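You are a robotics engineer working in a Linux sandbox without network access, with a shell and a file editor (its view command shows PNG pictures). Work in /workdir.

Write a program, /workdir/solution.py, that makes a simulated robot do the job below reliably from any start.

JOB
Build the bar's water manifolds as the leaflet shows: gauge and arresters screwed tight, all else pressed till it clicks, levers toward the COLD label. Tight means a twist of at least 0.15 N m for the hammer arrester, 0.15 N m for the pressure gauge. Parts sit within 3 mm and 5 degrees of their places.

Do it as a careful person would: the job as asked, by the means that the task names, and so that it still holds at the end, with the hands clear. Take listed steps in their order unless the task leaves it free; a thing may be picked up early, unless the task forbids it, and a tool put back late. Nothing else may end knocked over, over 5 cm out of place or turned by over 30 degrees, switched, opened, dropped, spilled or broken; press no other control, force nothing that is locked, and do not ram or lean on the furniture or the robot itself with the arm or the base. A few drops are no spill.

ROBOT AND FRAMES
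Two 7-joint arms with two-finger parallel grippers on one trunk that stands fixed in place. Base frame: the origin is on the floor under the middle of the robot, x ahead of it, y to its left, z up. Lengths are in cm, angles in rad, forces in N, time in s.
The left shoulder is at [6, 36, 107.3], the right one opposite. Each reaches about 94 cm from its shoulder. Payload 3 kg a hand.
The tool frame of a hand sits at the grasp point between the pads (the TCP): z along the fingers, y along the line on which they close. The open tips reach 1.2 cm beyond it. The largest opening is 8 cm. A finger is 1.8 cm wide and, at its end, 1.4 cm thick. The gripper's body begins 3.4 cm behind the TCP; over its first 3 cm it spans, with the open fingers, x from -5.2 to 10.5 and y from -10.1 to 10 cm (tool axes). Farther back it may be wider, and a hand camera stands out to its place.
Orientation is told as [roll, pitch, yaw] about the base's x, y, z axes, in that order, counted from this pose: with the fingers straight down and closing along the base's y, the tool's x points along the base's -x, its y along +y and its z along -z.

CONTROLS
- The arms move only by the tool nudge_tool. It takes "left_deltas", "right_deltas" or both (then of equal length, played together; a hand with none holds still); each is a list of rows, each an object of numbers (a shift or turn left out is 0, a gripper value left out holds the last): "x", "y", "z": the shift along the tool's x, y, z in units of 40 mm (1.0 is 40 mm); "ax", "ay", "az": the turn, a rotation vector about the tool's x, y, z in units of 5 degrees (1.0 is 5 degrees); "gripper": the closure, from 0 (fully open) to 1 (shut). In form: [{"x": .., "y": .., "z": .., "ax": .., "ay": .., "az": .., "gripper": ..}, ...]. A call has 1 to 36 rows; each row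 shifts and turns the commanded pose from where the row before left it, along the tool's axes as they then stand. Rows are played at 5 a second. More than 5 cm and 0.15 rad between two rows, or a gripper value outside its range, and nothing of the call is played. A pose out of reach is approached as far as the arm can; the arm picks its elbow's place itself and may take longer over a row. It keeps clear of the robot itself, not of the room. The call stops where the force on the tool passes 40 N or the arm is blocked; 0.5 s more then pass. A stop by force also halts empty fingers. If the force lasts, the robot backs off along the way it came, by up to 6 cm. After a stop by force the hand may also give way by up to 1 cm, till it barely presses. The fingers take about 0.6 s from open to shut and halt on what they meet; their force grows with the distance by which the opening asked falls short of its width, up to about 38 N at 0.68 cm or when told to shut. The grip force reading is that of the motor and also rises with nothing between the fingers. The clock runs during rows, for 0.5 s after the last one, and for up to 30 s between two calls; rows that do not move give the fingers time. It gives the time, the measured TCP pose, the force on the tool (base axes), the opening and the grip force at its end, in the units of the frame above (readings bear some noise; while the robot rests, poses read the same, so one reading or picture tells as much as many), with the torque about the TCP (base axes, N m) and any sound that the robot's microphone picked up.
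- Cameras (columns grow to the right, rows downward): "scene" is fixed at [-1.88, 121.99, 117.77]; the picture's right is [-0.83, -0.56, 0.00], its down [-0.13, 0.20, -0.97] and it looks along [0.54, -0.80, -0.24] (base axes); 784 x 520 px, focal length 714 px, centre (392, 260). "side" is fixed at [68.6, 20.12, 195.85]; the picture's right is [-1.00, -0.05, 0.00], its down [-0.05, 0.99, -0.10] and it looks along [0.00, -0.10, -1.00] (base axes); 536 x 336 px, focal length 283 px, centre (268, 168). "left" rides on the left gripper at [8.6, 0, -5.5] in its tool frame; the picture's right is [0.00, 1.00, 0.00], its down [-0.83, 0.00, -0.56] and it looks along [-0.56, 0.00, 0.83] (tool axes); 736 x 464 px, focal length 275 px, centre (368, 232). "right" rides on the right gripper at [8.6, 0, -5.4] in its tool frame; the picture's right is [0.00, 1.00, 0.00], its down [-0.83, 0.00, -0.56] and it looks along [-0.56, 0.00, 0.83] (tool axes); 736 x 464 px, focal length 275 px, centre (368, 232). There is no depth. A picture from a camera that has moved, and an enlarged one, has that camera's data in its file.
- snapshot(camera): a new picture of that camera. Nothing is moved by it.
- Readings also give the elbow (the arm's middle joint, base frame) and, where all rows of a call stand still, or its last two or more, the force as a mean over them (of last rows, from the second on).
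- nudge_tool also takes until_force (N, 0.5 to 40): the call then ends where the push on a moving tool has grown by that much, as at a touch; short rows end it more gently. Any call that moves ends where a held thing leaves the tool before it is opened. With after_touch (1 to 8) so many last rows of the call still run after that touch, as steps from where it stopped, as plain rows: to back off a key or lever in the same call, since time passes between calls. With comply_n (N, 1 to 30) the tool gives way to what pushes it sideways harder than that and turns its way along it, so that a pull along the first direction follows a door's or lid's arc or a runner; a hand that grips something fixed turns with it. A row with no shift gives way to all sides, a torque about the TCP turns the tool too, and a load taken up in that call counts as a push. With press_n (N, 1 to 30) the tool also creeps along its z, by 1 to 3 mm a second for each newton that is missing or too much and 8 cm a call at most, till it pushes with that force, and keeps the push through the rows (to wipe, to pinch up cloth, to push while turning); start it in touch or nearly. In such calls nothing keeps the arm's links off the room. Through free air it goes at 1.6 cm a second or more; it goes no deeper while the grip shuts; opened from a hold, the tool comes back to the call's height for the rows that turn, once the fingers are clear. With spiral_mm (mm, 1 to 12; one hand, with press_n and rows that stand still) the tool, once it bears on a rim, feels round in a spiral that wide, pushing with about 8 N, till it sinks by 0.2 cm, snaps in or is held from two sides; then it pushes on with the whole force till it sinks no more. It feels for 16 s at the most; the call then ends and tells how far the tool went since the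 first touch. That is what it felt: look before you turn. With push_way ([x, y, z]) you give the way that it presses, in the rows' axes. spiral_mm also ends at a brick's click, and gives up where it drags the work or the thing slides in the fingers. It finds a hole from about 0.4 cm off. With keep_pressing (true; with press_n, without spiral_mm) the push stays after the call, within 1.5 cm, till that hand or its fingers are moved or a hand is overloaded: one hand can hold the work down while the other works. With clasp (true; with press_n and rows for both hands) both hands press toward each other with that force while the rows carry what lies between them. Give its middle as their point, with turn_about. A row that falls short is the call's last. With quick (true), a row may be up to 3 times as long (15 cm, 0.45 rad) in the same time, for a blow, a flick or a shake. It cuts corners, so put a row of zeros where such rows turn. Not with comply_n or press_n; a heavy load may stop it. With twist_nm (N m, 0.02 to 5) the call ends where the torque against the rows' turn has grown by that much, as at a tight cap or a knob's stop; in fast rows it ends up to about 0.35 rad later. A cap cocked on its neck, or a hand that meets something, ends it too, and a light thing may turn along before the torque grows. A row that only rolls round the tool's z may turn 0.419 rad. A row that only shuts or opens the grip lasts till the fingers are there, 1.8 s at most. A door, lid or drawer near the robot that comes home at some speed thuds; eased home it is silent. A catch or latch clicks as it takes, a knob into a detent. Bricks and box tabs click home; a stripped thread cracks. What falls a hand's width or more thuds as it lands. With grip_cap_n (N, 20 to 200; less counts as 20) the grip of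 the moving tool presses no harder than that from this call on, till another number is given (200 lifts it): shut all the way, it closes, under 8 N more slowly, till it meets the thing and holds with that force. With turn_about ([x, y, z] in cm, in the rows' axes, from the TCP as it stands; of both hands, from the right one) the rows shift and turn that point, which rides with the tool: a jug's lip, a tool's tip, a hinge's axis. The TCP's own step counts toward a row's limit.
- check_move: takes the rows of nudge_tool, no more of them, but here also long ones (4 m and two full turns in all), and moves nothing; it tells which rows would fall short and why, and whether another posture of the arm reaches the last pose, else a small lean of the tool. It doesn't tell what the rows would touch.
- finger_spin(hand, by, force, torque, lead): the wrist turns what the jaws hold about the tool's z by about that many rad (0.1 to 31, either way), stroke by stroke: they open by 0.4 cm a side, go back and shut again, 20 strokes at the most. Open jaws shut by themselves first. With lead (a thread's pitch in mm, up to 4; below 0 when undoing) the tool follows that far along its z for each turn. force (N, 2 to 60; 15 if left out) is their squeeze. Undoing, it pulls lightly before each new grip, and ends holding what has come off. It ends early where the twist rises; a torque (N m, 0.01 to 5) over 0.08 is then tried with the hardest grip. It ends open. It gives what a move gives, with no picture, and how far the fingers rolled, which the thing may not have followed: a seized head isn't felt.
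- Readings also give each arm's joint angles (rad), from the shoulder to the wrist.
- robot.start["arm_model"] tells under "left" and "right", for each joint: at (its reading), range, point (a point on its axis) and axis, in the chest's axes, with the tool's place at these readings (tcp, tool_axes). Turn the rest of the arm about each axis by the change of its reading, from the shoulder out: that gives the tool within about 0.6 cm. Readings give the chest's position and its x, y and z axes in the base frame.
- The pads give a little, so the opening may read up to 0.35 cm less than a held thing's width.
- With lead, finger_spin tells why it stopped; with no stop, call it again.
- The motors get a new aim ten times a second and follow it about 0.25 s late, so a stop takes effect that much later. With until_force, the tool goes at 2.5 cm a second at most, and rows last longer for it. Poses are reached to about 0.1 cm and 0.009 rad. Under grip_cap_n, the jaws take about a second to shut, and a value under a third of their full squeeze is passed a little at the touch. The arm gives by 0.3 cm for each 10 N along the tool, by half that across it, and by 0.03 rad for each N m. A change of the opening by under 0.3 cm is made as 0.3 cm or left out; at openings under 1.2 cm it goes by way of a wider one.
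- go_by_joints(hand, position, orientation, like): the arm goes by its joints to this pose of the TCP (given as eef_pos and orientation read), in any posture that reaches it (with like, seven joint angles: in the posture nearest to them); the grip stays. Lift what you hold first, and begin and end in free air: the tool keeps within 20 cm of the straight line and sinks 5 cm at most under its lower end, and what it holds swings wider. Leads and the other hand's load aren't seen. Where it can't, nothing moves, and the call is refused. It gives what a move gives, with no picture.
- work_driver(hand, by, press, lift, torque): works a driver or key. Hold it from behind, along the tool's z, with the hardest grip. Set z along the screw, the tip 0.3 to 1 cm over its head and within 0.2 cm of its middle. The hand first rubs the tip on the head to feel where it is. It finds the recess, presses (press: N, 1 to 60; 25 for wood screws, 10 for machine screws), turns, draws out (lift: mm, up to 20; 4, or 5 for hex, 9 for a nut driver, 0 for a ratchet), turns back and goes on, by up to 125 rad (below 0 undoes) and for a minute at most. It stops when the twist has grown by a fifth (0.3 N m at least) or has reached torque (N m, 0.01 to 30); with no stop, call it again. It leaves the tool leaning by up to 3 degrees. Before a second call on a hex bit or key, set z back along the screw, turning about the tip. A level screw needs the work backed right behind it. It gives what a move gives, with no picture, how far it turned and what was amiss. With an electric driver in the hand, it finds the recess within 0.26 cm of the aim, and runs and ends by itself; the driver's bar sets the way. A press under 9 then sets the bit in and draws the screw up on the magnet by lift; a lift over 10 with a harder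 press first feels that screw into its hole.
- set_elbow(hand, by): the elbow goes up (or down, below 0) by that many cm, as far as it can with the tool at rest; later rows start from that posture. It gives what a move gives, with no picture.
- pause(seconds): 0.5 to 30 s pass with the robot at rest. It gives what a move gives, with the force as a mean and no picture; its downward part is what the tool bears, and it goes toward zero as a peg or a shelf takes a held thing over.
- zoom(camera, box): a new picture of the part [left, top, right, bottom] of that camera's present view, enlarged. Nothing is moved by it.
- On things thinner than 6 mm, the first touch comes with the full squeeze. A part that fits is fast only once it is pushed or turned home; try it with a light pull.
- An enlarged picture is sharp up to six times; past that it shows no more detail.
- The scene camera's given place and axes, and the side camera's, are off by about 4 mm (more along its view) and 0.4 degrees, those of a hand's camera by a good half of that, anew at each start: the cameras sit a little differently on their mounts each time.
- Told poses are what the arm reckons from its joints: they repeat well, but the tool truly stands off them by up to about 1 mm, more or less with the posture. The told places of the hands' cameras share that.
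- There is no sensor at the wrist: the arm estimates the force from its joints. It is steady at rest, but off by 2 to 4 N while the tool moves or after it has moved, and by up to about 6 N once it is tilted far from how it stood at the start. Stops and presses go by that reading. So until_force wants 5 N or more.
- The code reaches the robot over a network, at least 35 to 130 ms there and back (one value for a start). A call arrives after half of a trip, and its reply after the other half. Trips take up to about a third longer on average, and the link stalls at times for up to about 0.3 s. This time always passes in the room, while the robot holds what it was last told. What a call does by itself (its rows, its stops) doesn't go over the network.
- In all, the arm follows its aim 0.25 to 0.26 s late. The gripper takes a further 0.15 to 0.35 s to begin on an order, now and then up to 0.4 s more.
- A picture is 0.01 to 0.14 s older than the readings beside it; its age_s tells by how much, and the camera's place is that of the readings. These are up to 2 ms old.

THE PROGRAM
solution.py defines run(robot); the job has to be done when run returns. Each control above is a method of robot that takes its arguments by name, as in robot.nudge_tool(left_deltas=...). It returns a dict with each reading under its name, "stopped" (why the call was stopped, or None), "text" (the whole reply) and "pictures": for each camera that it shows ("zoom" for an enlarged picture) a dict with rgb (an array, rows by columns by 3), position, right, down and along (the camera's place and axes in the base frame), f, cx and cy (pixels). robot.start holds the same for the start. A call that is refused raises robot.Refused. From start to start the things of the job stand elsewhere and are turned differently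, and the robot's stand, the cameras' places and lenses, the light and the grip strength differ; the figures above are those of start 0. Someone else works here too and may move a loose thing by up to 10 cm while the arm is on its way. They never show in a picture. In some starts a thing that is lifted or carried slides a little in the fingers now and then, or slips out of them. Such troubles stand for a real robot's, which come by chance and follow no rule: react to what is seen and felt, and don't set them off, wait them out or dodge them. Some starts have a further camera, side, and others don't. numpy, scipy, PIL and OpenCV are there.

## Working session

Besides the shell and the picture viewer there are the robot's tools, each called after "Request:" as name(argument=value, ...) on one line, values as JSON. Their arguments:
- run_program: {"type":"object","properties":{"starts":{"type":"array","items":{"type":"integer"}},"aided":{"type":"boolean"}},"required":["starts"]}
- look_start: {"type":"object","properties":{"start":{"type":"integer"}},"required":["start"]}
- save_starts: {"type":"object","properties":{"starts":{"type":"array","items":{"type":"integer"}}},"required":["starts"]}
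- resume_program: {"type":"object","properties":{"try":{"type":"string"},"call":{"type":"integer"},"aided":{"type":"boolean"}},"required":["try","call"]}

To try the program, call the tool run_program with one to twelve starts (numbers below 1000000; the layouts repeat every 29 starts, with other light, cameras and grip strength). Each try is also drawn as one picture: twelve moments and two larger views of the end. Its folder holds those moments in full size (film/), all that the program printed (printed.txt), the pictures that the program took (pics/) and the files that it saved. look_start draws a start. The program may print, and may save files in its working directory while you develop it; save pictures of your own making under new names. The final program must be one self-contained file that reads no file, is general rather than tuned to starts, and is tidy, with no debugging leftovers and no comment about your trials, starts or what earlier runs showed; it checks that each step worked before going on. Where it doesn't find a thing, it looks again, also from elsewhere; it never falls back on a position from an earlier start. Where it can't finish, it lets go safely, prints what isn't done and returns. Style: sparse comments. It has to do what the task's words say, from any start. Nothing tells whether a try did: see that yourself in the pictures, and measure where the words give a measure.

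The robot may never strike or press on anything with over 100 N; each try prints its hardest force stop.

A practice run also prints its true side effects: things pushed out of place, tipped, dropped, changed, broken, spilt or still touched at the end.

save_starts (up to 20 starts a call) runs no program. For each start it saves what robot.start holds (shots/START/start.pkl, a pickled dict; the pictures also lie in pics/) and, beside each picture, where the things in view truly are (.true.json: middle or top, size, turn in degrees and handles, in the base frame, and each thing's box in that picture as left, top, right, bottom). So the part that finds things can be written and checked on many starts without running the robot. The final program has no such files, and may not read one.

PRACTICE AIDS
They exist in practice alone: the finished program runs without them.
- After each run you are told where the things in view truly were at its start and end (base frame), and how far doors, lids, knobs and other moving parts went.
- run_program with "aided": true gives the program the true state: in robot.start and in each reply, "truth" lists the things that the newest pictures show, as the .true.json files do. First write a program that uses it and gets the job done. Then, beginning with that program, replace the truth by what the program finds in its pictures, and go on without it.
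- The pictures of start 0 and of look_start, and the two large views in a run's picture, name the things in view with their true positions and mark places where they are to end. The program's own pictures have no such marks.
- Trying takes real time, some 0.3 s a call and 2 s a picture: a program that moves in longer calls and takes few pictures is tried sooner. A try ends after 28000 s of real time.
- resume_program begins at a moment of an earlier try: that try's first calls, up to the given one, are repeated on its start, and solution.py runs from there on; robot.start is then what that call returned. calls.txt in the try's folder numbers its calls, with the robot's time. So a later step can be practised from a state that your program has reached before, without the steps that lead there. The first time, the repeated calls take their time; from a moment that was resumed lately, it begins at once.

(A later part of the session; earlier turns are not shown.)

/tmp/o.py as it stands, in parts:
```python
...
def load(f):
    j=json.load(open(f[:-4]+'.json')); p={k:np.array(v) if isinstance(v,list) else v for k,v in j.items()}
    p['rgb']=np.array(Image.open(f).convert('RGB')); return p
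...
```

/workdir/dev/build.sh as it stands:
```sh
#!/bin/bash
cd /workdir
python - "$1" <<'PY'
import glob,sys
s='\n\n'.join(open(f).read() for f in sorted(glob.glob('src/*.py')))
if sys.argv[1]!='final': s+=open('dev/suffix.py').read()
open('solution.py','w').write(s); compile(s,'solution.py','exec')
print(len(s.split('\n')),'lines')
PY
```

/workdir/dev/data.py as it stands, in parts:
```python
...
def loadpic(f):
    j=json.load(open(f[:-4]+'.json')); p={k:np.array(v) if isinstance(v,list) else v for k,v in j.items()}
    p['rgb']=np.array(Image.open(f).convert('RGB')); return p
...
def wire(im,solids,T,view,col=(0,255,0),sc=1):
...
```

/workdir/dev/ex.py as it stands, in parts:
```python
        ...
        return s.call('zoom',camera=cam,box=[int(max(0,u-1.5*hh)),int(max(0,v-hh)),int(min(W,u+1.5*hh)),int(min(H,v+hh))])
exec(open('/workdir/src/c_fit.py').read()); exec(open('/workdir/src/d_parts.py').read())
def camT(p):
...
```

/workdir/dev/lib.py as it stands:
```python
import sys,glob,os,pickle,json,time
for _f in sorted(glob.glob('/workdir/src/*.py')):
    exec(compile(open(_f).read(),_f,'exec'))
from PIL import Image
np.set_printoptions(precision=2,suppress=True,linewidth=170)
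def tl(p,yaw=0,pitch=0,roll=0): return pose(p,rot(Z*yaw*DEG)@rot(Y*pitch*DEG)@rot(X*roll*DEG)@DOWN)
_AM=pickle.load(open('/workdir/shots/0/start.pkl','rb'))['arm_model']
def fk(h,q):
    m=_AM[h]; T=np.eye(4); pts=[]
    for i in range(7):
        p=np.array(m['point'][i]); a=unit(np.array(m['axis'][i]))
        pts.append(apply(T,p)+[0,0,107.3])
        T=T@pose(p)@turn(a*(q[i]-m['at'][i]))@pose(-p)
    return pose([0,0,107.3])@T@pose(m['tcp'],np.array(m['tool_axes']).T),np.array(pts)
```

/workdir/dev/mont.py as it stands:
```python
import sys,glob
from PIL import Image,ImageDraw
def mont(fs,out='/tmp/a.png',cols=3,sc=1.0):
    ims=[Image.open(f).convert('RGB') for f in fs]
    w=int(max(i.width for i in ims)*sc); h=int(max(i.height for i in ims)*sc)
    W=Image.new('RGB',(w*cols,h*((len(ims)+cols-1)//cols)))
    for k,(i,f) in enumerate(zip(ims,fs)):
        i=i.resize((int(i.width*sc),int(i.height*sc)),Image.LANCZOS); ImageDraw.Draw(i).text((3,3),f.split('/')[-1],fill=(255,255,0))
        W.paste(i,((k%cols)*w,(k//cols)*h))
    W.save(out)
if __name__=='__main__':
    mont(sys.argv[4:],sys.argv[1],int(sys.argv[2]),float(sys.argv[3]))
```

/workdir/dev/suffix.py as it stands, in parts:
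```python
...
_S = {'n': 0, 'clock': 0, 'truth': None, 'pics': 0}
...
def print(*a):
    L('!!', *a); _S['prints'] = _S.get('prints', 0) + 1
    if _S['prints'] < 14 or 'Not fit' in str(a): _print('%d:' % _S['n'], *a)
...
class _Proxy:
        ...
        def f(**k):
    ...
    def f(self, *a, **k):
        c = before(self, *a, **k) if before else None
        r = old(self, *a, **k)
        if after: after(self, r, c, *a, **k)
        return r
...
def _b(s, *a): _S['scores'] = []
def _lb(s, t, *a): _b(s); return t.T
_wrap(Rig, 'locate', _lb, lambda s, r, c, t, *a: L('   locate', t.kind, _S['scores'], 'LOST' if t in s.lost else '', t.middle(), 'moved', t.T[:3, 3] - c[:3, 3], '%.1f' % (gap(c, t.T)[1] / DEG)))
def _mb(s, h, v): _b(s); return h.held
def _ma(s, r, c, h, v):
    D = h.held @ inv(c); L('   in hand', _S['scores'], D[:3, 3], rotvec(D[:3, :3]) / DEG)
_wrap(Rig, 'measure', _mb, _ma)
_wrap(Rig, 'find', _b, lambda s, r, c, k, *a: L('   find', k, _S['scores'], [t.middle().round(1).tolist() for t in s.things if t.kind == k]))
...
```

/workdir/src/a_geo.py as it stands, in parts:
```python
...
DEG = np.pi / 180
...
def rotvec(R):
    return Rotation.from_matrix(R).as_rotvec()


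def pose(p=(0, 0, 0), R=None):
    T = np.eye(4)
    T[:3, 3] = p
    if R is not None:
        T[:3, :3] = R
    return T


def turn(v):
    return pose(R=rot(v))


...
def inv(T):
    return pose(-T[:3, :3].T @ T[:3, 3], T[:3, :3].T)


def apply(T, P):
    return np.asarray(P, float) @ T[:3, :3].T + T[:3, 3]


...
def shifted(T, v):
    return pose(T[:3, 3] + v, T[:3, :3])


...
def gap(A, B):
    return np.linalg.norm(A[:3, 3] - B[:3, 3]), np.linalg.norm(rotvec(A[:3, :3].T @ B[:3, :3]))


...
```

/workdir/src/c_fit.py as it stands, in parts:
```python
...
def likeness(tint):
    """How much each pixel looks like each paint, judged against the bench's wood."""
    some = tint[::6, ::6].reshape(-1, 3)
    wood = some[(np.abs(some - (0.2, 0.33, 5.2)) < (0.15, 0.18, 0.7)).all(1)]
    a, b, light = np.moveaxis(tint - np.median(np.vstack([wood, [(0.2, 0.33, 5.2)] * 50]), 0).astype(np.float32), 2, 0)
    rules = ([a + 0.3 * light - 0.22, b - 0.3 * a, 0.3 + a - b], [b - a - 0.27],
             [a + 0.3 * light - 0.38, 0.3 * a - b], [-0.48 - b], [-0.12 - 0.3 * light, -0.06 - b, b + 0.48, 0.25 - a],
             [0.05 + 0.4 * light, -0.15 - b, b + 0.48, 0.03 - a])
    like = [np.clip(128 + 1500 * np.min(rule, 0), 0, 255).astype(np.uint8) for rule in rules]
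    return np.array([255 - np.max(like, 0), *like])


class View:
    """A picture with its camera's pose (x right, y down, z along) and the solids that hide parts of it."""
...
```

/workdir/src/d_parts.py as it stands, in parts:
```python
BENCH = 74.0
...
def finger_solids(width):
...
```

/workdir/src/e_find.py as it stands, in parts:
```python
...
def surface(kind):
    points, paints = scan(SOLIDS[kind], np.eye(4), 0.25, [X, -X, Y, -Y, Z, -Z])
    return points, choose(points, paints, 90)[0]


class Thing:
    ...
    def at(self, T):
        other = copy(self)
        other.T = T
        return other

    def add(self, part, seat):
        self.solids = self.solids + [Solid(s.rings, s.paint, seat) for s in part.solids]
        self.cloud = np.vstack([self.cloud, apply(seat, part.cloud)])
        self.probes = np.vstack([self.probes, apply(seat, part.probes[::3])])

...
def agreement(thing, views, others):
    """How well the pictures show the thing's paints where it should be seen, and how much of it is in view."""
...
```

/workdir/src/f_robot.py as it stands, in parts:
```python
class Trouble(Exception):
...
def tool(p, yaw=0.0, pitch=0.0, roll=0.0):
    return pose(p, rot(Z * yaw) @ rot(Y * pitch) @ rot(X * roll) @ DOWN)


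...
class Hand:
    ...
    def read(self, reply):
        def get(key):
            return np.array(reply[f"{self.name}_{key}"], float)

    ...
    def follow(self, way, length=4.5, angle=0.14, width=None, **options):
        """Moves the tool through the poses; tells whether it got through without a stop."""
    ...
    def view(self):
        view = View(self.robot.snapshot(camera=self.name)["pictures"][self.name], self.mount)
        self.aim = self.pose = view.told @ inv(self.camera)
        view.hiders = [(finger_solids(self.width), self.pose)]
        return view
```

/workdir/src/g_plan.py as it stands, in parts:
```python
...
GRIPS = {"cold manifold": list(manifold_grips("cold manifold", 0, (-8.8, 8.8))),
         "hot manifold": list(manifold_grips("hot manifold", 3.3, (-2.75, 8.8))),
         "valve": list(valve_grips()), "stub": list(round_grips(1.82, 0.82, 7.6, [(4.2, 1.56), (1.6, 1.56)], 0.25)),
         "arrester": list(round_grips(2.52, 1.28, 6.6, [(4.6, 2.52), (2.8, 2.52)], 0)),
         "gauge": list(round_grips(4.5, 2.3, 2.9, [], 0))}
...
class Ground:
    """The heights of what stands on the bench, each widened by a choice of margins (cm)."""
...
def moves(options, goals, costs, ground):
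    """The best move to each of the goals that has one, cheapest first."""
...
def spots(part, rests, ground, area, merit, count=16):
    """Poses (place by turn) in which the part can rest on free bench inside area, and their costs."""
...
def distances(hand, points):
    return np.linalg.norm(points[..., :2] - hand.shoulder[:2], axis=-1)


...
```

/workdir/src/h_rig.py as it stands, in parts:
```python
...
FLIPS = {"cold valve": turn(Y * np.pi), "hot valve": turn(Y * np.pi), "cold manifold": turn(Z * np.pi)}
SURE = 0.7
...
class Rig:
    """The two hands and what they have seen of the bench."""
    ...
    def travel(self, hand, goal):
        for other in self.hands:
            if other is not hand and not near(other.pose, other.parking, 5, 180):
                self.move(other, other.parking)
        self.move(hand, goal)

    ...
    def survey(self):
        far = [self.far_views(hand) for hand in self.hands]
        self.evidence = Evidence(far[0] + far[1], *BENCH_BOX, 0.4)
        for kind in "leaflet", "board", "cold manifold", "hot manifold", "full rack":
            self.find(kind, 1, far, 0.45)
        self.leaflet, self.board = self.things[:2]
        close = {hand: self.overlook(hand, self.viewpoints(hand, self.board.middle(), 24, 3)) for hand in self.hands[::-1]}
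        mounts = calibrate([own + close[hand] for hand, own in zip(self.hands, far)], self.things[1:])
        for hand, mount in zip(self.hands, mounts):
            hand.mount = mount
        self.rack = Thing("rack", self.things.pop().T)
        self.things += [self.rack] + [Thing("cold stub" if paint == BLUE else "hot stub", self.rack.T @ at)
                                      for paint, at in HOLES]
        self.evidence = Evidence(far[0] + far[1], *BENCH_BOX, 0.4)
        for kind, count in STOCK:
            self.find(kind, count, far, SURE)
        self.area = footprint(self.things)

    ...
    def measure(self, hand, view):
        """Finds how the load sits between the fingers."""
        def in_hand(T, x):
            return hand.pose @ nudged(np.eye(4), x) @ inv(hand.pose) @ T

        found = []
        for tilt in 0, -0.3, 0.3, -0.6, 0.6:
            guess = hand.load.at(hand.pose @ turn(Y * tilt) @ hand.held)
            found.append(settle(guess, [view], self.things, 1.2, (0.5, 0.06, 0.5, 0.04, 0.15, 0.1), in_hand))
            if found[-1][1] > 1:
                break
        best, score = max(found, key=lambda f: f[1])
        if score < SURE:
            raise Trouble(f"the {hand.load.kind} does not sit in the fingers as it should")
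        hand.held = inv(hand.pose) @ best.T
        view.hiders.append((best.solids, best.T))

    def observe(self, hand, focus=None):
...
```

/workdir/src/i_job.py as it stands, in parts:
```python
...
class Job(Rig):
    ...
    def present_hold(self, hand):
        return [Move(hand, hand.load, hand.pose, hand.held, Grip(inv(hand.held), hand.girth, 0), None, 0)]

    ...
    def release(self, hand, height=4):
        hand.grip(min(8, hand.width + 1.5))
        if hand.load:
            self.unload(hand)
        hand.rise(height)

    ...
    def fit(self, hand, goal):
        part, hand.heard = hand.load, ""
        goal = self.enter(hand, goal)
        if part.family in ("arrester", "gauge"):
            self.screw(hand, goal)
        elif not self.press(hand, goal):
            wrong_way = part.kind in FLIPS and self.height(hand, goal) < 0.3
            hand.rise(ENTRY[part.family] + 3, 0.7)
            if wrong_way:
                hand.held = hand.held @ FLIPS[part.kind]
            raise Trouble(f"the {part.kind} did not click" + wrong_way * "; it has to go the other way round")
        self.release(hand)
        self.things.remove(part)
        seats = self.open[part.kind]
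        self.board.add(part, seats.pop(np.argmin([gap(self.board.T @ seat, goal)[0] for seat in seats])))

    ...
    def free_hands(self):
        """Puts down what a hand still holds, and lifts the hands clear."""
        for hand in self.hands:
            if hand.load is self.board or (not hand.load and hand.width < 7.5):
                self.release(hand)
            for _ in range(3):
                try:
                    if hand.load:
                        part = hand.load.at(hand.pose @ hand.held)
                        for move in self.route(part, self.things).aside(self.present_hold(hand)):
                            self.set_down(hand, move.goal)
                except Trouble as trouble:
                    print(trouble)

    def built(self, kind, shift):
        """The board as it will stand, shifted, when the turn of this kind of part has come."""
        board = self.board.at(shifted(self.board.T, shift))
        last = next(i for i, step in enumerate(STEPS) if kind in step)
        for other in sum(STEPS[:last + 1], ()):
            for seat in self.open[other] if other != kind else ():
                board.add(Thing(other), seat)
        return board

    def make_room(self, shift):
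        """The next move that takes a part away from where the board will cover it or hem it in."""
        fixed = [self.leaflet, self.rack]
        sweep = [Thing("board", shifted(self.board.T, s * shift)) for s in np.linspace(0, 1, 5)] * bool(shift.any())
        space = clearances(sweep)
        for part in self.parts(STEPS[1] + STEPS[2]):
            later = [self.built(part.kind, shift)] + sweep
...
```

View /tmp/a.png

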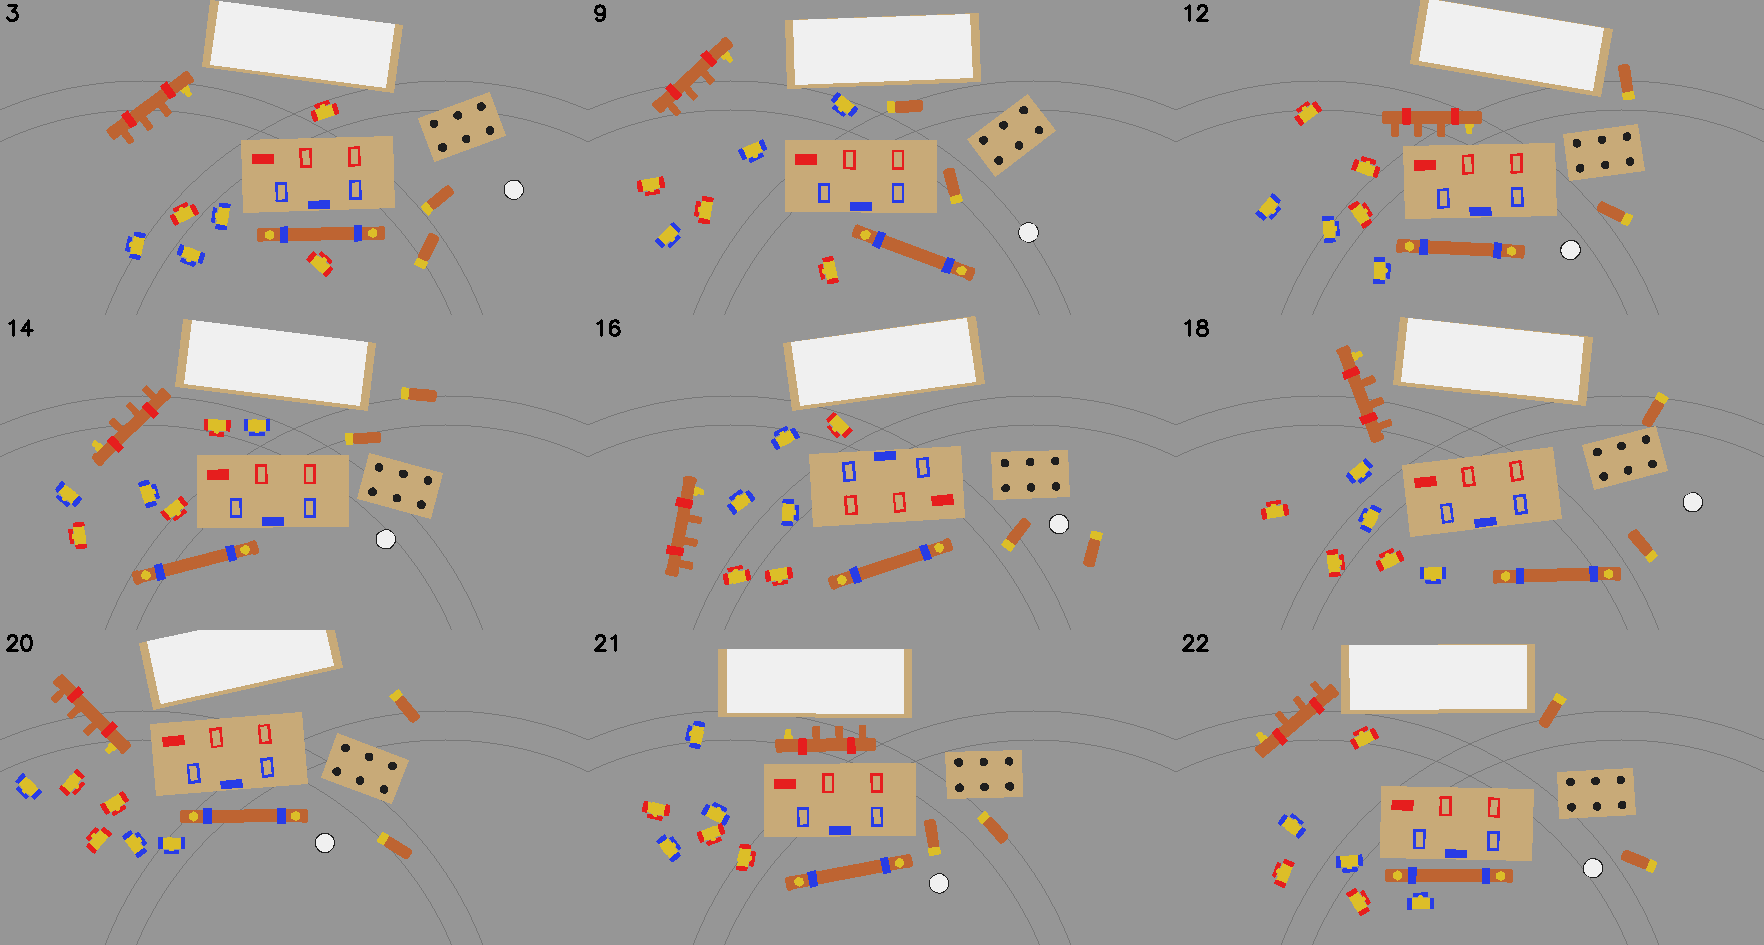

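```bash
cd /workdir/runs/021_start2; head -12 calls.txt | cut -c1-150; head -12 log.txt | cut -c1-120; tail -3 calls.txt | cut -c1-150; tail -3 log.txt | cut -c1-150; cd pics; python /workdir/dev/mont.py /tmp/a.png 2 1.0 112_right.png 118_right.png 176_right.png 192_right.png
```

```text
1 3.1 s nudge_tool
2 5.7 s nudge_tool
3 5.8 s snapshot
4 8.1 s nudge_tool
5 8.2 s snapshot
6 14.4 s nudge_tool
7 14.6 s snapshot
8 17.2 s nudge_tool
9 17.3 s snapshot
10 23.4 s nudge_tool
11 27.0 s nudge_tool
12 27.1 s snapshot
   1    3.1       nudge_ r 12  [35.93, -66.04, 108.01] F [-0.7, -1.1, -1.6] w 8.02 q [-0.25 -0.43 -0.49  2.44 -0.22  1.1
   2    5.7       nudge_ l 9  [61.99, 40.06, 104.03] F [0.9, -1.0, -0.6] w 8.02 q [ 0.08  0.23 -0.16  1.82  0.01  1.37 -
   3    5.7     pic 1 left
   4    8.1       nudge_ l 8  [54.97, 13.92, 104.04] F [1.4, -1.9, 3.0] w 8.02 q    
   5    8.1     pic 2 left
   6   14.4       nudge_ l 28  [80.05, 15.92, 103.89] F [2.3, 1.5, 0.1] w 8.02 q [ 0.08  0.5   0.23  1.62 -0.45  0.55 -2
   7   14.4     pic 3 left
   8   17.2       nudge_ l 9  [81.92, 46.14, 104.16] F [2.5, -0.2, -0.1] w 8.02 q [-0.46  0.51  0.36  1.65 -0.19  0.5  -
   9   17.2     pic 4 left
  10   23.4       nudge_ l 27  [35.97, 66.21, 107.94] F [0.6, -1.4, 1.9] w 8.02 q [-0.88 -0.38  0.09  2.44  0.04  1.07 -
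  11   27.0       nudge_ r 11  [61.96, -40.08, 103.96] F [0.2, -1.4, -1.6] w 8.02 q [ 0.05  0.22 -0.13  1.82  0.01  1.36
  12   27.0     pic 5 right
180 489.1 s snapshot
181 491.8 s nudge_tool
182 496.8 s nudge_tool
 181  491.8       nudge_ l 2  [36.08, 66.09, 107.95] F [1.8, -1.4, 3.1] w 7.98 q    
 182  496.8       nudge_ r 22  [36.09, -66.14, 108.05] F [0.9, -0.7, 0.2] w 4.03 q [-1.03 -0.39  0.22  2.44  0.1   1.08 -0.86]   
 182  496.8 !! Not fitted: 2 x arrester, 3 x cold valve, 3 x cold stub, 3 x hot valve, 3 x hot stub
```

View /tmp/a.png

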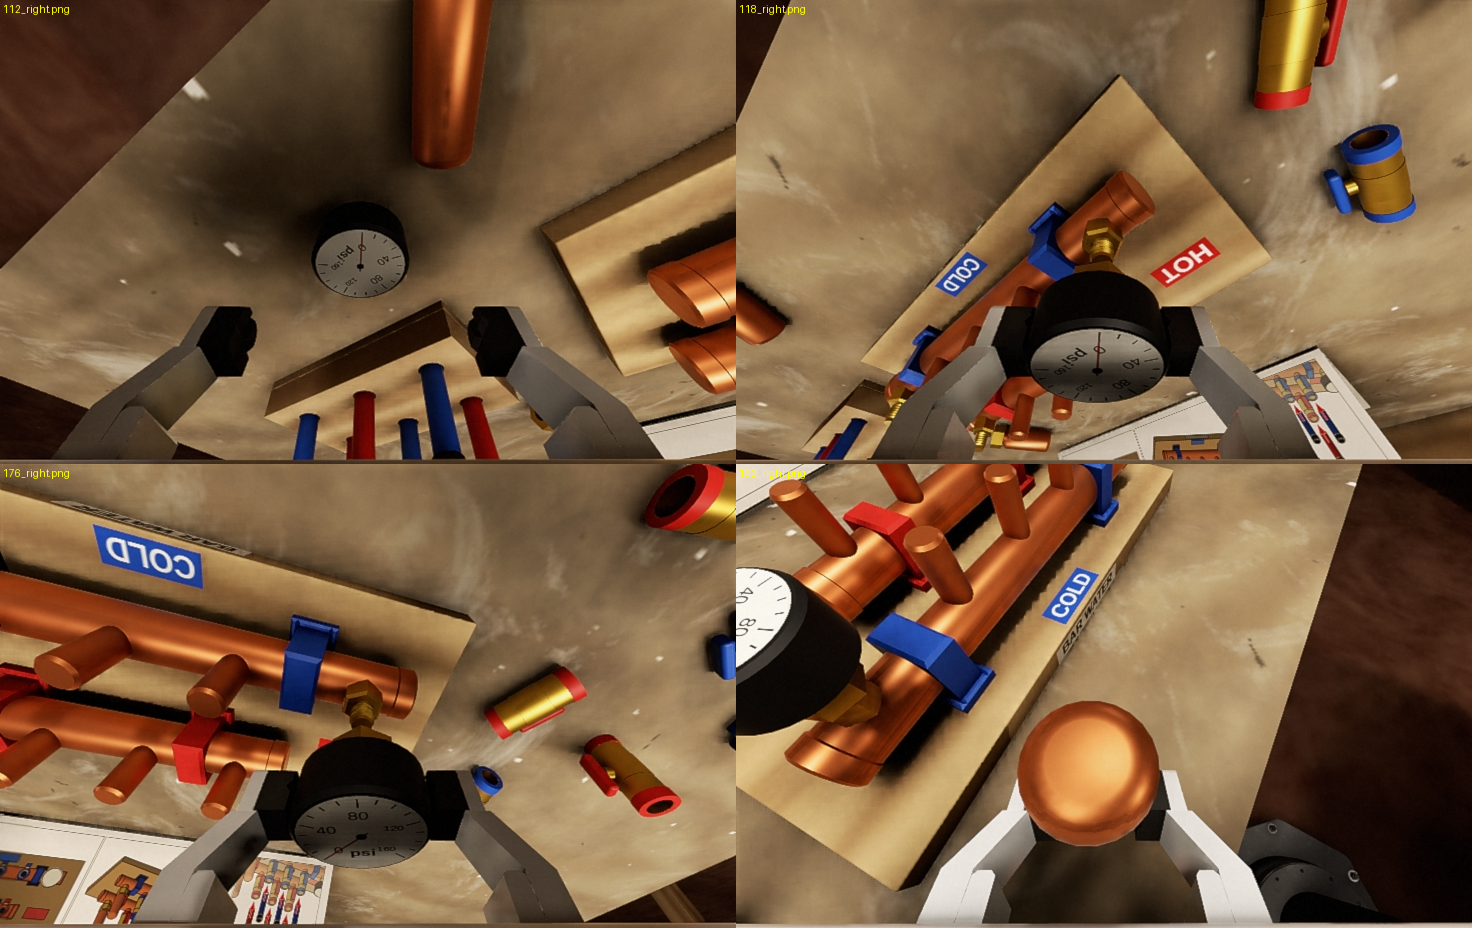

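```bash
cd /workdir; cat >> dev/data.py <<'E'
def picfile(run,k):
    return [f for f in sorted(glob.glob(f'/workdir/runs/{run}/pics/*.png')) if '/000_' not in f][k-1]
E
cat > /tmp/t1.py <<'E'
exec(open('/workdir/dev/data.py').read())
st=pickle.load(open('/workdir/runs/021_start2/state_152.pkl','rb')); mount,cam,sh=st['hands'][1]
ims=[]
for k,kind,w in (44,'arrester',2.51),(45,'arrester',2.51),(25,'gauge',4.48),(42,'gauge',4.5):
    p=loadpic(picfile('021_start2',k)); v=View(p,mount); P=v.told@inv(cam); v.hiders=[(finger_solids(w),P)]
    best=None
    for g in GRIPS[kind]:
        lean=np.arccos(-g.tool[2,2])/DEG
        if abs(lean-(60 if kind=='arrester' else 0))<1 and (kind=='gauge' or (inv(g.tool)[0,2]>0)):
            t=Thing(kind,P@inv(g.tool)); a=agreement(t,[v],[]); print(k,g.tool[:3,3],a)
            if kind=='gauge' or abs(g.tool[2,3]-4.6)<.1: best=t
    im=cv2.resize(p['rgb'],None,fx=3,fy=3,interpolation=cv2.INTER_CUBIC); wire(im,best.solids,best.T,v,sc=3)
    ims.append(im[3*200:3*440,3*250:3*490])
Image.fromarray(np.vstack([np.hstack(ims[:2]),np.hstack(ims[2:])])).resize((1100,1100)).save('/tmp/a.png')
E
python /tmp/t1.py
```

```text
44 [0.43 0.   6.6 ] (np.float64(0.7502753910260745), np.float64(0.9888888888888889))
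44 [0.43 0.   4.6 ] (np.float64(0.7071677559637845), np.float64(1.0))
44 [0.43 0.   2.8 ] (np.float64(0.682505446596552), np.float64(1.0))
45 [0.43 0.   6.6 ] (np.float64(0.43584489974067897), np.float64(0.9888888888888889))
45 [0.43 0.   4.6 ] (np.float64(0.5401307189332434), np.float64(1.0))
45 [0.43 0.   2.8 ] (np.float64(0.5869063180599644), np.float64(1.0))
25 [0.  0.  2.9] (np.float64(0.44823473547464876), np.float64(0.95))
42 [0.  0.  2.9] (np.float64(0.4158450424564487), np.float64(0.9666666666666667))
```

View /tmp/a.png

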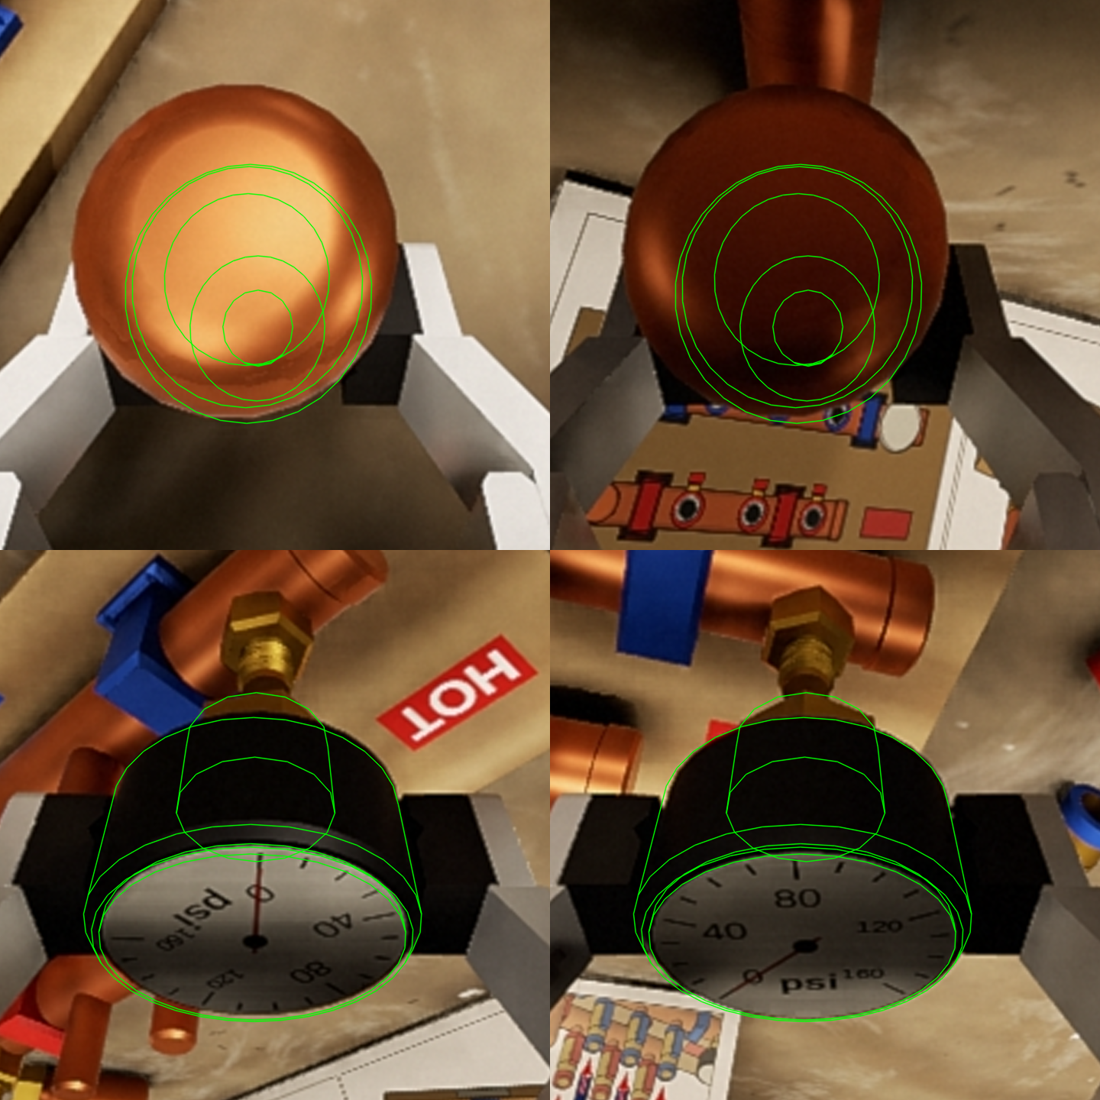

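```bash
cd /workdir; python - <<'E'
import re
def sub(f,a,b):
    s=open(f).read(); assert s.count(a)==1,(f,a,s.count(a)); open(f,'w').write(s.replace(a,b))
sub('src/c_fit.py',"[0.05 + 0.4 * light, -0.15 - b, b + 0.48, 0.03 - a])","[0.5 + 0.4 * light, -0.1 - b, b + 0.48, 0.03 - a])")
sub('src/h_rig.py','''        found = []
        for tilt in 0, -0.3, 0.3, -0.6, 0.6:
            guess = hand.load.at(hand.pose @ turn(Y * tilt) @ hand.held)
            found.append(settle(guess, [view], self.things, 1.2, (0.5, 0.06, 0.5, 0.04, 0.15, 0.1), in_hand))
            if found[-1][1] > 1:
                break
        best, score = max(found, key=lambda f: f[1])
        if score < SURE:
            raise Trouble(f"the {hand.load.kind} does not sit in the fingers as it should")
        hand.held = inv(hand.pose) @ best.T
        view.hiders.append((best.solids, best.T))
''','''        found = []
        for tilt, reach in (0, 0.5), (0, 1.2), (-0.3, 1.2), (0.3, 1.2), (-0.6, 1.2), (0.6, 1.2):
            guess = hand.load.at(hand.pose @ turn(Y * tilt) @ hand.held)
            seen, score = settle(guess, [view], self.things, reach, (0.12, 0.03, 0.12, 0.01, 0.035, 0.02), in_hand)
            found.append((score - 0.06 * len(found[:2]) - 0.2 * abs(tilt), seen))
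            if score > 1:
                break
        score, seen = max(found, key=lambda f: f[0])
        if score > SURE:
            hand.held = inv(hand.pose) @ seen.T
        view.hiders.append((hand.load.solids, hand.pose @ hand.held))
''')
sub('src/h_rig.py','''        self.leaflet, self.board = self.things[:2]
''','''        self.leaflet, self.board, cold = self.things[:3]
        cold.T = min(cold.T, cold.T @ FLIPS[cold.kind], key=lambda T: T[1, 0])
''')
sub('src/i_job.py','''            raise Trouble(f"the {part.kind} did not click" + wrong_way * "; it has to go the other way round")''',
'''                raise Trouble(f"the {part.kind} has to go the other way round")
            raise Trouble(f"the {part.kind} did not click")''')
sub('src/i_job.py','''                except Trouble as trouble:
                    print(trouble)

    def built''','''                except Trouble as trouble:
                    print(trouble)
            if hand.load:
                self.let_go(hand)

    def let_go(self, hand):
        """Lowers the load as it hangs onto the nearest free bench."""
        part, ground = hand.load, Ground(self.things)
        T = hand.pose @ hand.held
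        rest = pose(-Z * (apply(T, part.cloud)[:, 2].min() - T[2, 3]), T[:3, :3])
        goals, costs = spots(part, [rest], ground, self.area, lambda cells: 0.02 * np.abs(distances(hand, cells) - 55))
        for move in moves(self.present_hold(hand), shifted_each(goals, Z * 1.5), costs, ground)[:1]:
            self.travel(hand, move.goal @ inv(hand.held))
        hand.follow([shifted(hand.aim, Z * (BENCH - hand.pose[2, 3]))], 0.4, until_force=6)
        self.release(hand)
        self.lost.add(part)

    def built''')
sub('src/i_job.py','shifted_each(goals, Z * 1.5)','pose(Z * 1.5) @ goals')
sub('dev/suffix.py','''def _mb(s, h, v): _b(s); return h.held''','''def _mb(s, h, v):
    _b(s); _S.setdefault('meas', []).append(dict(pic=_S['pics'], n=_S['n'], kind=h.load.kind, pose=h.pose, held=h.held, width=h.width, mount=h.mount,
        things=[(t.kind, t.T) for t in s.things], truth=_S['truth']))
    pickle.dump(_S['meas'], open('meas.pkl', 'wb')); return h.held''')
E
cat > /tmp/t1.py <<'E'
exec(open('/workdir/dev/data.py').read())
st=pickle.load(open('/workdir/runs/021_start2/state_152.pkl','rb')); mount,cam,sh=st['hands'][1]
ims=[]
class H: pass
r=Rig.__new__(Rig); r.things=[]
_s=settle
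def settle(*a,**k):
    x=_s(*a,**k); print('   ',round(x[1],2),end=''); return x
for k,kind,w in (44,'arrester',2.51),(45,'arrester',2.51),(25,'gauge',4.48),(42,'gauge',4.5):
    p=loadpic(picfile('021_start2',k)); v=View(p,mount); P=v.told@inv(cam); v.hiders=[(finger_solids(w),P)]
    for g in GRIPS[kind]:
        lean=np.arccos(-g.tool[2,2])/DEG
        if abs(lean-(60 if kind=='arrester' else 0))<1 and (kind=='gauge' or (inv(g.tool)[0,2]>0 and abs(g.tool[2,3]-2.8)<.1)):
            h=H(); h.load=Thing(kind); h.pose=P; h.held=inv(g.tool); r.measure(h,v); D=h.held@g.tool; print('  ',k,D[:3,3],rotvec(D[:3,:3])/DEG); best=Thing(kind,P@inv(g.tool))
    im=cv2.resize(p['rgb'],None,fx=3,fy=3,interpolation=cv2.INTER_CUBIC); wire(im,best.solids,best.T,v,sc=3); wire(im,best.solids,P@h.held,v,(0,255,255),sc=3)
    ims.append(im[3*200:3*440,3*250:3*490])
Image.fromarray(np.hstack(ims[:2])).resize((1100,550)).save('/tmp/a.png')
E
python /tmp/t1.py
```

```text
    1.23   44 [ 0.07 -0.01 -0.02] [-0.12 -1.62 -0.54]
    1.01   45 [ 0.12 -0.01 -0.06] [-0.2  -1.19 -0.32]
    1.03   25 [0.01 0.03 0.1 ] [ 0.12 -0.34  0.06]
    1.01   42 [-0.05  0.03  0.05] [ 0.06 -0.18 -0.08]
```

View /tmp/a.png

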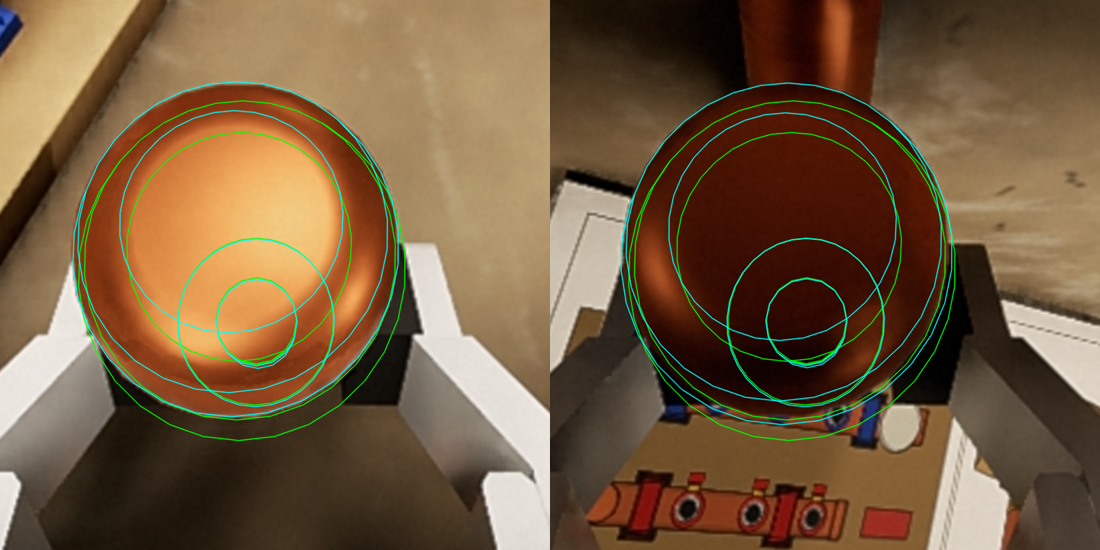

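```bash
cd /workdir; python - <<'E'
import json,glob
seen=set()
for t in json.load(open(glob.glob('shots/2/pics/*side.true.json')[0]))['things']:
    if t['name'][:8] not in seen: seen.add(t['name'][:8]); print({k:v for k,v in t.items() if k!='box'})
E
```

```text
{'name': 'manifold board', 'centre': [67.7, -6.0, 75.3], 'size': [36.0, 17.0, 2.5], 'yaw': -85.0, 'tilt': 0, 'foot_top_z': [74.0, 76.5]}
{'name': 'hot manifold', 'centre': [78.3, 35.0, 75.8], 'size': [23.5, 3.6, 6.6], 'yaw': -129.0, 'tilt': 90, 'foot_top_z': [74.0, 77.6]}
{'name': 'hot valve', 'centre': [62.0, 19.1, 75.1], 'size': [2.5, 3.8, 6.1], 'yaw': 62.0, 'tilt': 90, 'foot_top_z': [73.4, 76.8]}
{'name': 'pipe stub', 'centre': [72.1, -34.1, 79.0], 'size': [1.8, 1.8, 8.4], 'yaw': -85.0, 'tilt': 0, 'foot_top_z': [74.8, 83.2]}
{'name': 'hammer arrester', 'centre': [50.1, -25.7, 75.3], 'size': [2.6, 2.8, 8.2], 'yaw': -29.0, 'tilt': 90, 'foot_top_z': [74.0, 76.6]}
{'name': 'cold manifold', 'centre': [49.4, -5.4, 77.3], 'size': [30.0, 3.6, 6.6], 'yaw': -92.0, 'tilt': 0, 'foot_top_z': [74.0, 80.6]}
{'name': 'cold valve', 'centre': [72.7, 19.8, 75.1], 'size': [2.5, 3.8, 6.1], 'yaw': -90.0, 'tilt': 90, 'foot_top_z': [73.4, 76.8]}
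```

```bash
cd /workdir; python - <<'E'
def sub(f,a,b):
    s=open(f).read(); assert s.count(a)==1,(f,a,s.count(a)); open(f,'w').write(s.replace(a,b))
sub('dev/suffix.py','''def _mb(''','''def _tr(t):
    if not _S['truth']: return ''
    T = _S['truth']['things'] if isinstance(_S['truth'], dict) else _S['truth']
    c = apply(t.T, (surface(t.kind)[0].min(0) + surface(t.kind)[0].max(0)) / 2)
    o = [x for x in T if t.family in x['name'].split()[-1] and 'centre' in x]
    if not o: return 'TRUE none'
    x = min(o, key=lambda x: np.linalg.norm(c - x['centre']))
    return 'TRUE %s tilt %s/%.0f' % (np.array(x['centre']) - c, x.get('tilt'), np.arccos(np.clip(t.T[2, 2], -1, 1)) / DEG)
def _mb(''')
sub('dev/suffix.py',"rotvec(D[:3, :3]) / DEG)\n_wrap(Rig, 'measure'","rotvec(D[:3, :3]) / DEG, _tr(h.load.at(h.pose @ h.held)))\n_wrap(Rig, 'measure'")
sub('dev/suffix.py',"'%.1f' % (gap(c, t.T)[1] / DEG)))","'%.1f' % (gap(c, t.T)[1] / DEG), _tr(t)))")
E
dev/build.sh
```

```text
1614 lines
```

Request:
run_program(starts=[1,2,10,15], aided=true)

```text
start 1: the program ran to its end; ended at 1473 s after 526 calls; force stops 1, the hardest at 40 N; side effects: none; picture: runs/022_start1/film.png
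truly, at the start (base frame, cm): manifold board middle [68.2, 12.7, 75.3], turned -92.0 degrees; hot manifold middle [82.4, 44.5, 75.8], turned -3.0 degrees; hot valve middle [66.0, 46.0, 75.1], turned -22.0 degrees; pipe stub middle [84.6, -13.8, 79.0], turned -98.0 degrees; hot valve middle [47.2, 12.9, 75.1], turned 110.0 degrees; pipe stub middle [77.9, -18.9, 79.0], turned -98.0 degrees; hot valve middle [74.4, 58.0, 75.1], turned -9.0 degrees; pipe stub middle [83.0, -25.7, 79.0], turned -98.0 degrees; hammer arrester middle [68.8, -12.8, 75.3], turned 135.0 degrees; cold manifold middle [54.7, 13.6, 77.3], turned -91.0 degrees; cold valve middle [54.8, 35.7, 75.1], turned -19.0 degrees; pipe stub middle [78.7, -13.0, 79.0], turned -98.0 degrees; cold valve middle [83.0, 30.2, 75.1], turned -50.0 degrees; pipe stub middle [83.8, -19.7, 79.0], turned -98.0 degrees; cold valve middle [61.7, 56.6, 75.1], turned 0.0 degrees; pipe stub middle [77.1, -24.9, 79.0], turned -98.0 degrees
truly, at the end (base frame, cm): manifold board middle [52.7, 12.6, 75.3], turned -90.0 degrees; hot manifold middle [56.6, 9.3, 79.1], turned -90.0 degrees; hot valve middle [56.0, 12.5, 83.4], turned -90.0 degrees; pipe stub middle [84.6, -13.8, 79.0], turned -98.0 degrees; hot valve middle [56.1, 18.1, 83.5], turned -91.0 degrees; pipe stub middle [56.6, 7.1, 88.6], turned -105.0 degrees; hot valve middle [56.0, 7.1, 83.4], turned -90.0 degrees; pipe stub middle [67.9, 34.0, 78.2], turned -101.0 degrees; hammer arrester middle [48.6, 0.4, 84.5], turned -67.0 degrees; cold manifold middle [48.7, 12.6, 79.1], turned -90.0 degrees; cold valve middle [48.0, 12.6, 83.4], turned -91.0 degrees; pipe stub middle [48.7, 12.6, 88.6], turned -81.0 degrees; cold valve middle [48.0, 7.1, 83.4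], turned -89.0 degrees; pipe stub middle [83.8, -19.7, 79.0], turned -98.0 degrees; cold valve middle [48.1, 18.1, 83.4], turned -91.0 degrees; pipe stub middle [48.6, 7.1, 88.6], turned -86.0 degrees
349: the hot stub does not enter its seat
393: the right hand did not get there
402: the cold stub has been moved
426: the right hand did not get there
434: the hot stub has been moved
443: the right hand did not get there
452: the hot stub has been moved
454: the hot stub has been moved
477: the hot stub did not click
485: the hot stub has been moved
487: the hot stub has been moved
514: the hot stub did not click
524: the hot stub has been moved
526: Not fitted: 1 x cold stub, 2 x hot stub
calls 526 clock 1473 real 1288 cpu 47

start 2: the program ran to its end; ended at 1315 s after 479 calls; force stops 0; side effects: none; picture: runs/022_start2/film.png
truly, at the start (base frame, cm): manifold board middle [67.7, -6.0, 75.3], turned -85.0 degrees; hot manifold middle [78.3, 35.0, 75.8], turned -129.0 degrees; hot valve middle [62.0, 19.1, 75.1], turned 62.0 degrees; pipe stub middle [72.1, -34.1, 79.0], turned -85.0 degrees; hot valve middle [84.3, 1.3, 75.1], turned -130.0 degrees; pipe stub middle [66.7, -40.7, 79.0], turned -85.0 degrees; hot valve middle [48.0, 19.7, 75.1], turned -168.0 degrees; pipe stub middle [73.2, -46.1, 79.0], turned -85.0 degrees; hammer arrester middle [50.1, -25.7, 75.3], turned -29.0 degrees; cold manifold middle [49.4, -5.4, 77.3], turned -92.0 degrees; cold valve middle [72.7, 19.8, 75.1], turned -90.0 degrees; pipe stub middle [66.1, -34.7, 79.0], turned -85.0 degrees; cold valve middle [52.9, 29.5, 75.1], turned -32.0 degrees; pipe stub middle [72.7, -40.1, 79.0], turned -85.0 degrees; cold valve middle [56.7, 37.7, 75.1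], turned -76.0 degrees; pipe stub middle [67.3, -46.6, 79.0], turned -85.0 degrees
truly, at the end (base frame, cm): manifold board middle [67.4, -6.1, 75.3], turned -86.0 degrees; hot manifold middle [71.6, -9.1, 79.1], turned -86.0 degrees; hot valve middle [71.1, -11.4, 83.4], turned -85.0 degrees; pipe stub middle [71.8, -11.3, 88.6], turned -85.0 degrees; hot valve middle [70.4, -0.4, 83.4], turned -87.0 degrees; pipe stub middle [71.0, -0.3, 88.6], turned -82.0 degrees; hot valve middle [70.8, -5.9, 83.4], turned -88.0 degrees; pipe stub middle [71.4, -5.8, 88.6], turned -87.0 degrees; hammer arrester middle [72.2, -18.0, 84.5], turned -33.0 degrees; cold manifold middle [63.4, -6.4, 79.1], turned -86.0 degrees; cold valve middle [63.1, -11.9, 83.4], turned -87.0 degrees; pipe stub middle [63.8, -11.9, 88.6], turned -87.0 degrees; cold valve middle [62.4, -0.9, 83.4], turned -87.0 degrees; pipe stub middle [63.5, -6.3, 88.6], turned -92.0 degrees; cold valve middle [62.8, -6.4, 83.4], turned -87.0 degrees; pipe stub middle [63.1, -0.9, 88.6], turned -84.0 degrees
115: the arrester has been moved
117: the arrester has been moved
124: the arrester slipped out of the right hand
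172: the arrester is not where it was
214: the arrester has been moved
449: the cold stub has been moved
479: Both manifolds are built.
calls 479 clock 1315 real 1075 cpu 50

start 10: the program ran to its end; ended at 1455 s after 546 calls; force stops 0; side effects: none; picture: runs/022_start10/film.png
truly, at the start (base frame, cm): manifold board middle [72.6, 5.1, 75.3], turned 85.0 degrees; hot manifold middle [79.9, 38.1, 75.8], turned 111.0 degrees; hot valve middle [48.4, 23.8, 75.1], turned 78.0 degrees; pipe stub middle [79.6, -24.8, 79.0], turned -87.0 degrees; hot valve middle [63.4, 35.3, 75.1], turned 51.0 degrees; pipe stub middle [73.9, -31.1, 79.0], turned -87.0 degrees; hot valve middle [47.2, 37.6, 75.1], turned 91.0 degrees; pipe stub middle [80.2, -36.8, 79.0], turned -87.0 degrees; hammer arrester middle [47.5, -22.3, 75.3], turned 19.0 degrees; cold manifold middle [55.7, 0.5, 77.3], turned -81.0 degrees; cold valve middle [56.1, 24.2, 75.1], turned -139.0 degrees; pipe stub middle [73.6, -25.1, 79.0], turned -87.0 degrees; cold valve middle [60.0, 52.0, 75.1], turned -115.0 degrees; pipe stub middle [79.9, -30.8, 79.0], turned -87.0 degrees; cold valve middle [50.9, 44.5, 75.1], turned 26.0 degrees; pipe stub middle [74.2, -37.1, 79.0], turned -87.0 degrees
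truly, at the end (base frame, cm): manifold board middle [63.0, 4.0, 75.3], turned 92.0 degrees; hot manifold middle [58.9, 7.2, 79.1], turned 92.0 degrees; hot valve middle [59.5, 9.5, 83.4], turned 93.0 degrees; pipe stub middle [59.3, -1.5, 88.6], turned -88.0 degrees; hot valve middle [59.8, -1.5, 83.4], turned 91.0 degrees; pipe stub middle [59.1, 4.0, 88.6], turned -92.0 degrees; hot valve middle [59.7, 3.9, 83.4], turned 91.0 degrees; pipe stub middle [59.0, 9.5, 88.6], turned -89.0 degrees; hammer arrester middle [58.7, 16.1, 84.5], turned -1.0 degrees; cold manifold middle [67.0, 4.1, 79.1], turned 92.0 degrees; cold valve middle [67.5, 9.7, 83.4], turned 92.0 degrees; pipe stub middle [67.1, 4.2, 88.6], turned -82.0 degrees; cold valve middle [67.8, -1.4, 83.4], turned 90.0 degrees; pipe stub middle [67.0, 9.7, 88.6], turned -90.0 degrees; cold valve middle [67.7, 4.2, 83.4], turned 93.0 degrees; pipe stub middle [67.3, -1.3, 88.6], turned -60.0 degrees
158: the arrester has been moved
181: the cold valve slipped out of the left hand
249: the cold valve slipped out of the left hand
403: the cold valve has to go the other way round
415: the fingers met something beside the cold valve
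472: the hot stub has been moved
488: the cold stub has been moved
516: the cold stub has been moved
546: Both manifolds are built.
calls 546 clock 1455 real 1198 cpu 56

start 15: the program ran to its end; ended at 1236 s after 444 calls; force stops 0; side effects: none; picture: runs/022_start15/film.png
truly, at the start (base frame, cm): manifold board middle [73.5, 2.6, 75.3], turned -80.0 degrees; hot manifold middle [91.9, 36.5, 75.8], turned -1.0 degrees; hot valve middle [46.3, 9.4, 75.1], turned 75.0 degrees; pipe stub middle [77.8, -24.5, 79.0], turned -60.0 degrees; hot valve middle [64.6, 31.2, 75.1], turned 29.0 degrees; pipe stub middle [75.6, -32.7, 79.0], turned -60.0 degrees; hot valve middle [57.2, 36.0, 75.1], turned -14.0 degrees; pipe stub middle [83.8, -34.9, 79.0], turned -60.0 degrees; hammer arrester middle [48.8, -11.4, 75.3], turned -147.0 degrees; cold manifold middle [55.6, 9.9, 77.3], turned -82.0 degrees; cold valve middle [51.6, 51.5, 75.1], turned 61.0 degrees; pipe stub middle [72.6, -27.5, 79.0], turned -60.0 degrees; cold valve middle [84.6, 27.9, 75.1], turned 158.0 degrees; pipe stub middle [80.8, -29.7, 79.0], turned -60.0 degrees; cold valve middle [61.2, 49.0, 75.1], turned -158.0 degrees; pipe stub middle [78.6, -37.9, 79.0], turned -60.0 degrees
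truly, at the end (base frame, cm): manifold board middle [63.7, 0.6, 75.3], turned -79.0 degrees; hot manifold middle [68.2, -1.8, 79.1], turned -79.0 degrees; hot valve middle [68.1, -4.1, 83.4], turned -76.0 degrees; pipe stub middle [67.6, 1.4, 88.6], turned -64.0 degrees; hot valve middle [67.0, 1.3, 83.4], turned -77.0 degrees; pipe stub middle [68.8, -4.0, 88.7], turned -62.0 degrees; hot valve middle [65.9, 6.7, 83.4], turned -77.0 degrees; pipe stub middle [66.6, 6.9, 88.6], turned -64.0 degrees; hammer arrester middle [62.2, -12.1, 84.5], turned 69.0 degrees; cold manifold middle [59.7, -0.2, 79.1], turned -79.0 degrees; cold valve middle [59.1, -0.3, 83.4], turned -79.0 degrees; pipe stub middle [58.7, 5.2, 88.6], turned -58.0 degrees; cold valve middle [60.2, -5.7, 83.4], turned -77.0 degrees; pipe stub middle [59.7, -0.1, 88.6], turned -64.0 degrees; cold valve middle [58.0, 5.1, 83.4], turned -78.0 degrees; pipe stub middle [60.9, -5.5, 88.6], turned -67.0 degrees
123: the arrester has been moved
444: Both manifolds are built.
calls 444 clock 1236 real 1075 cpu 46
```

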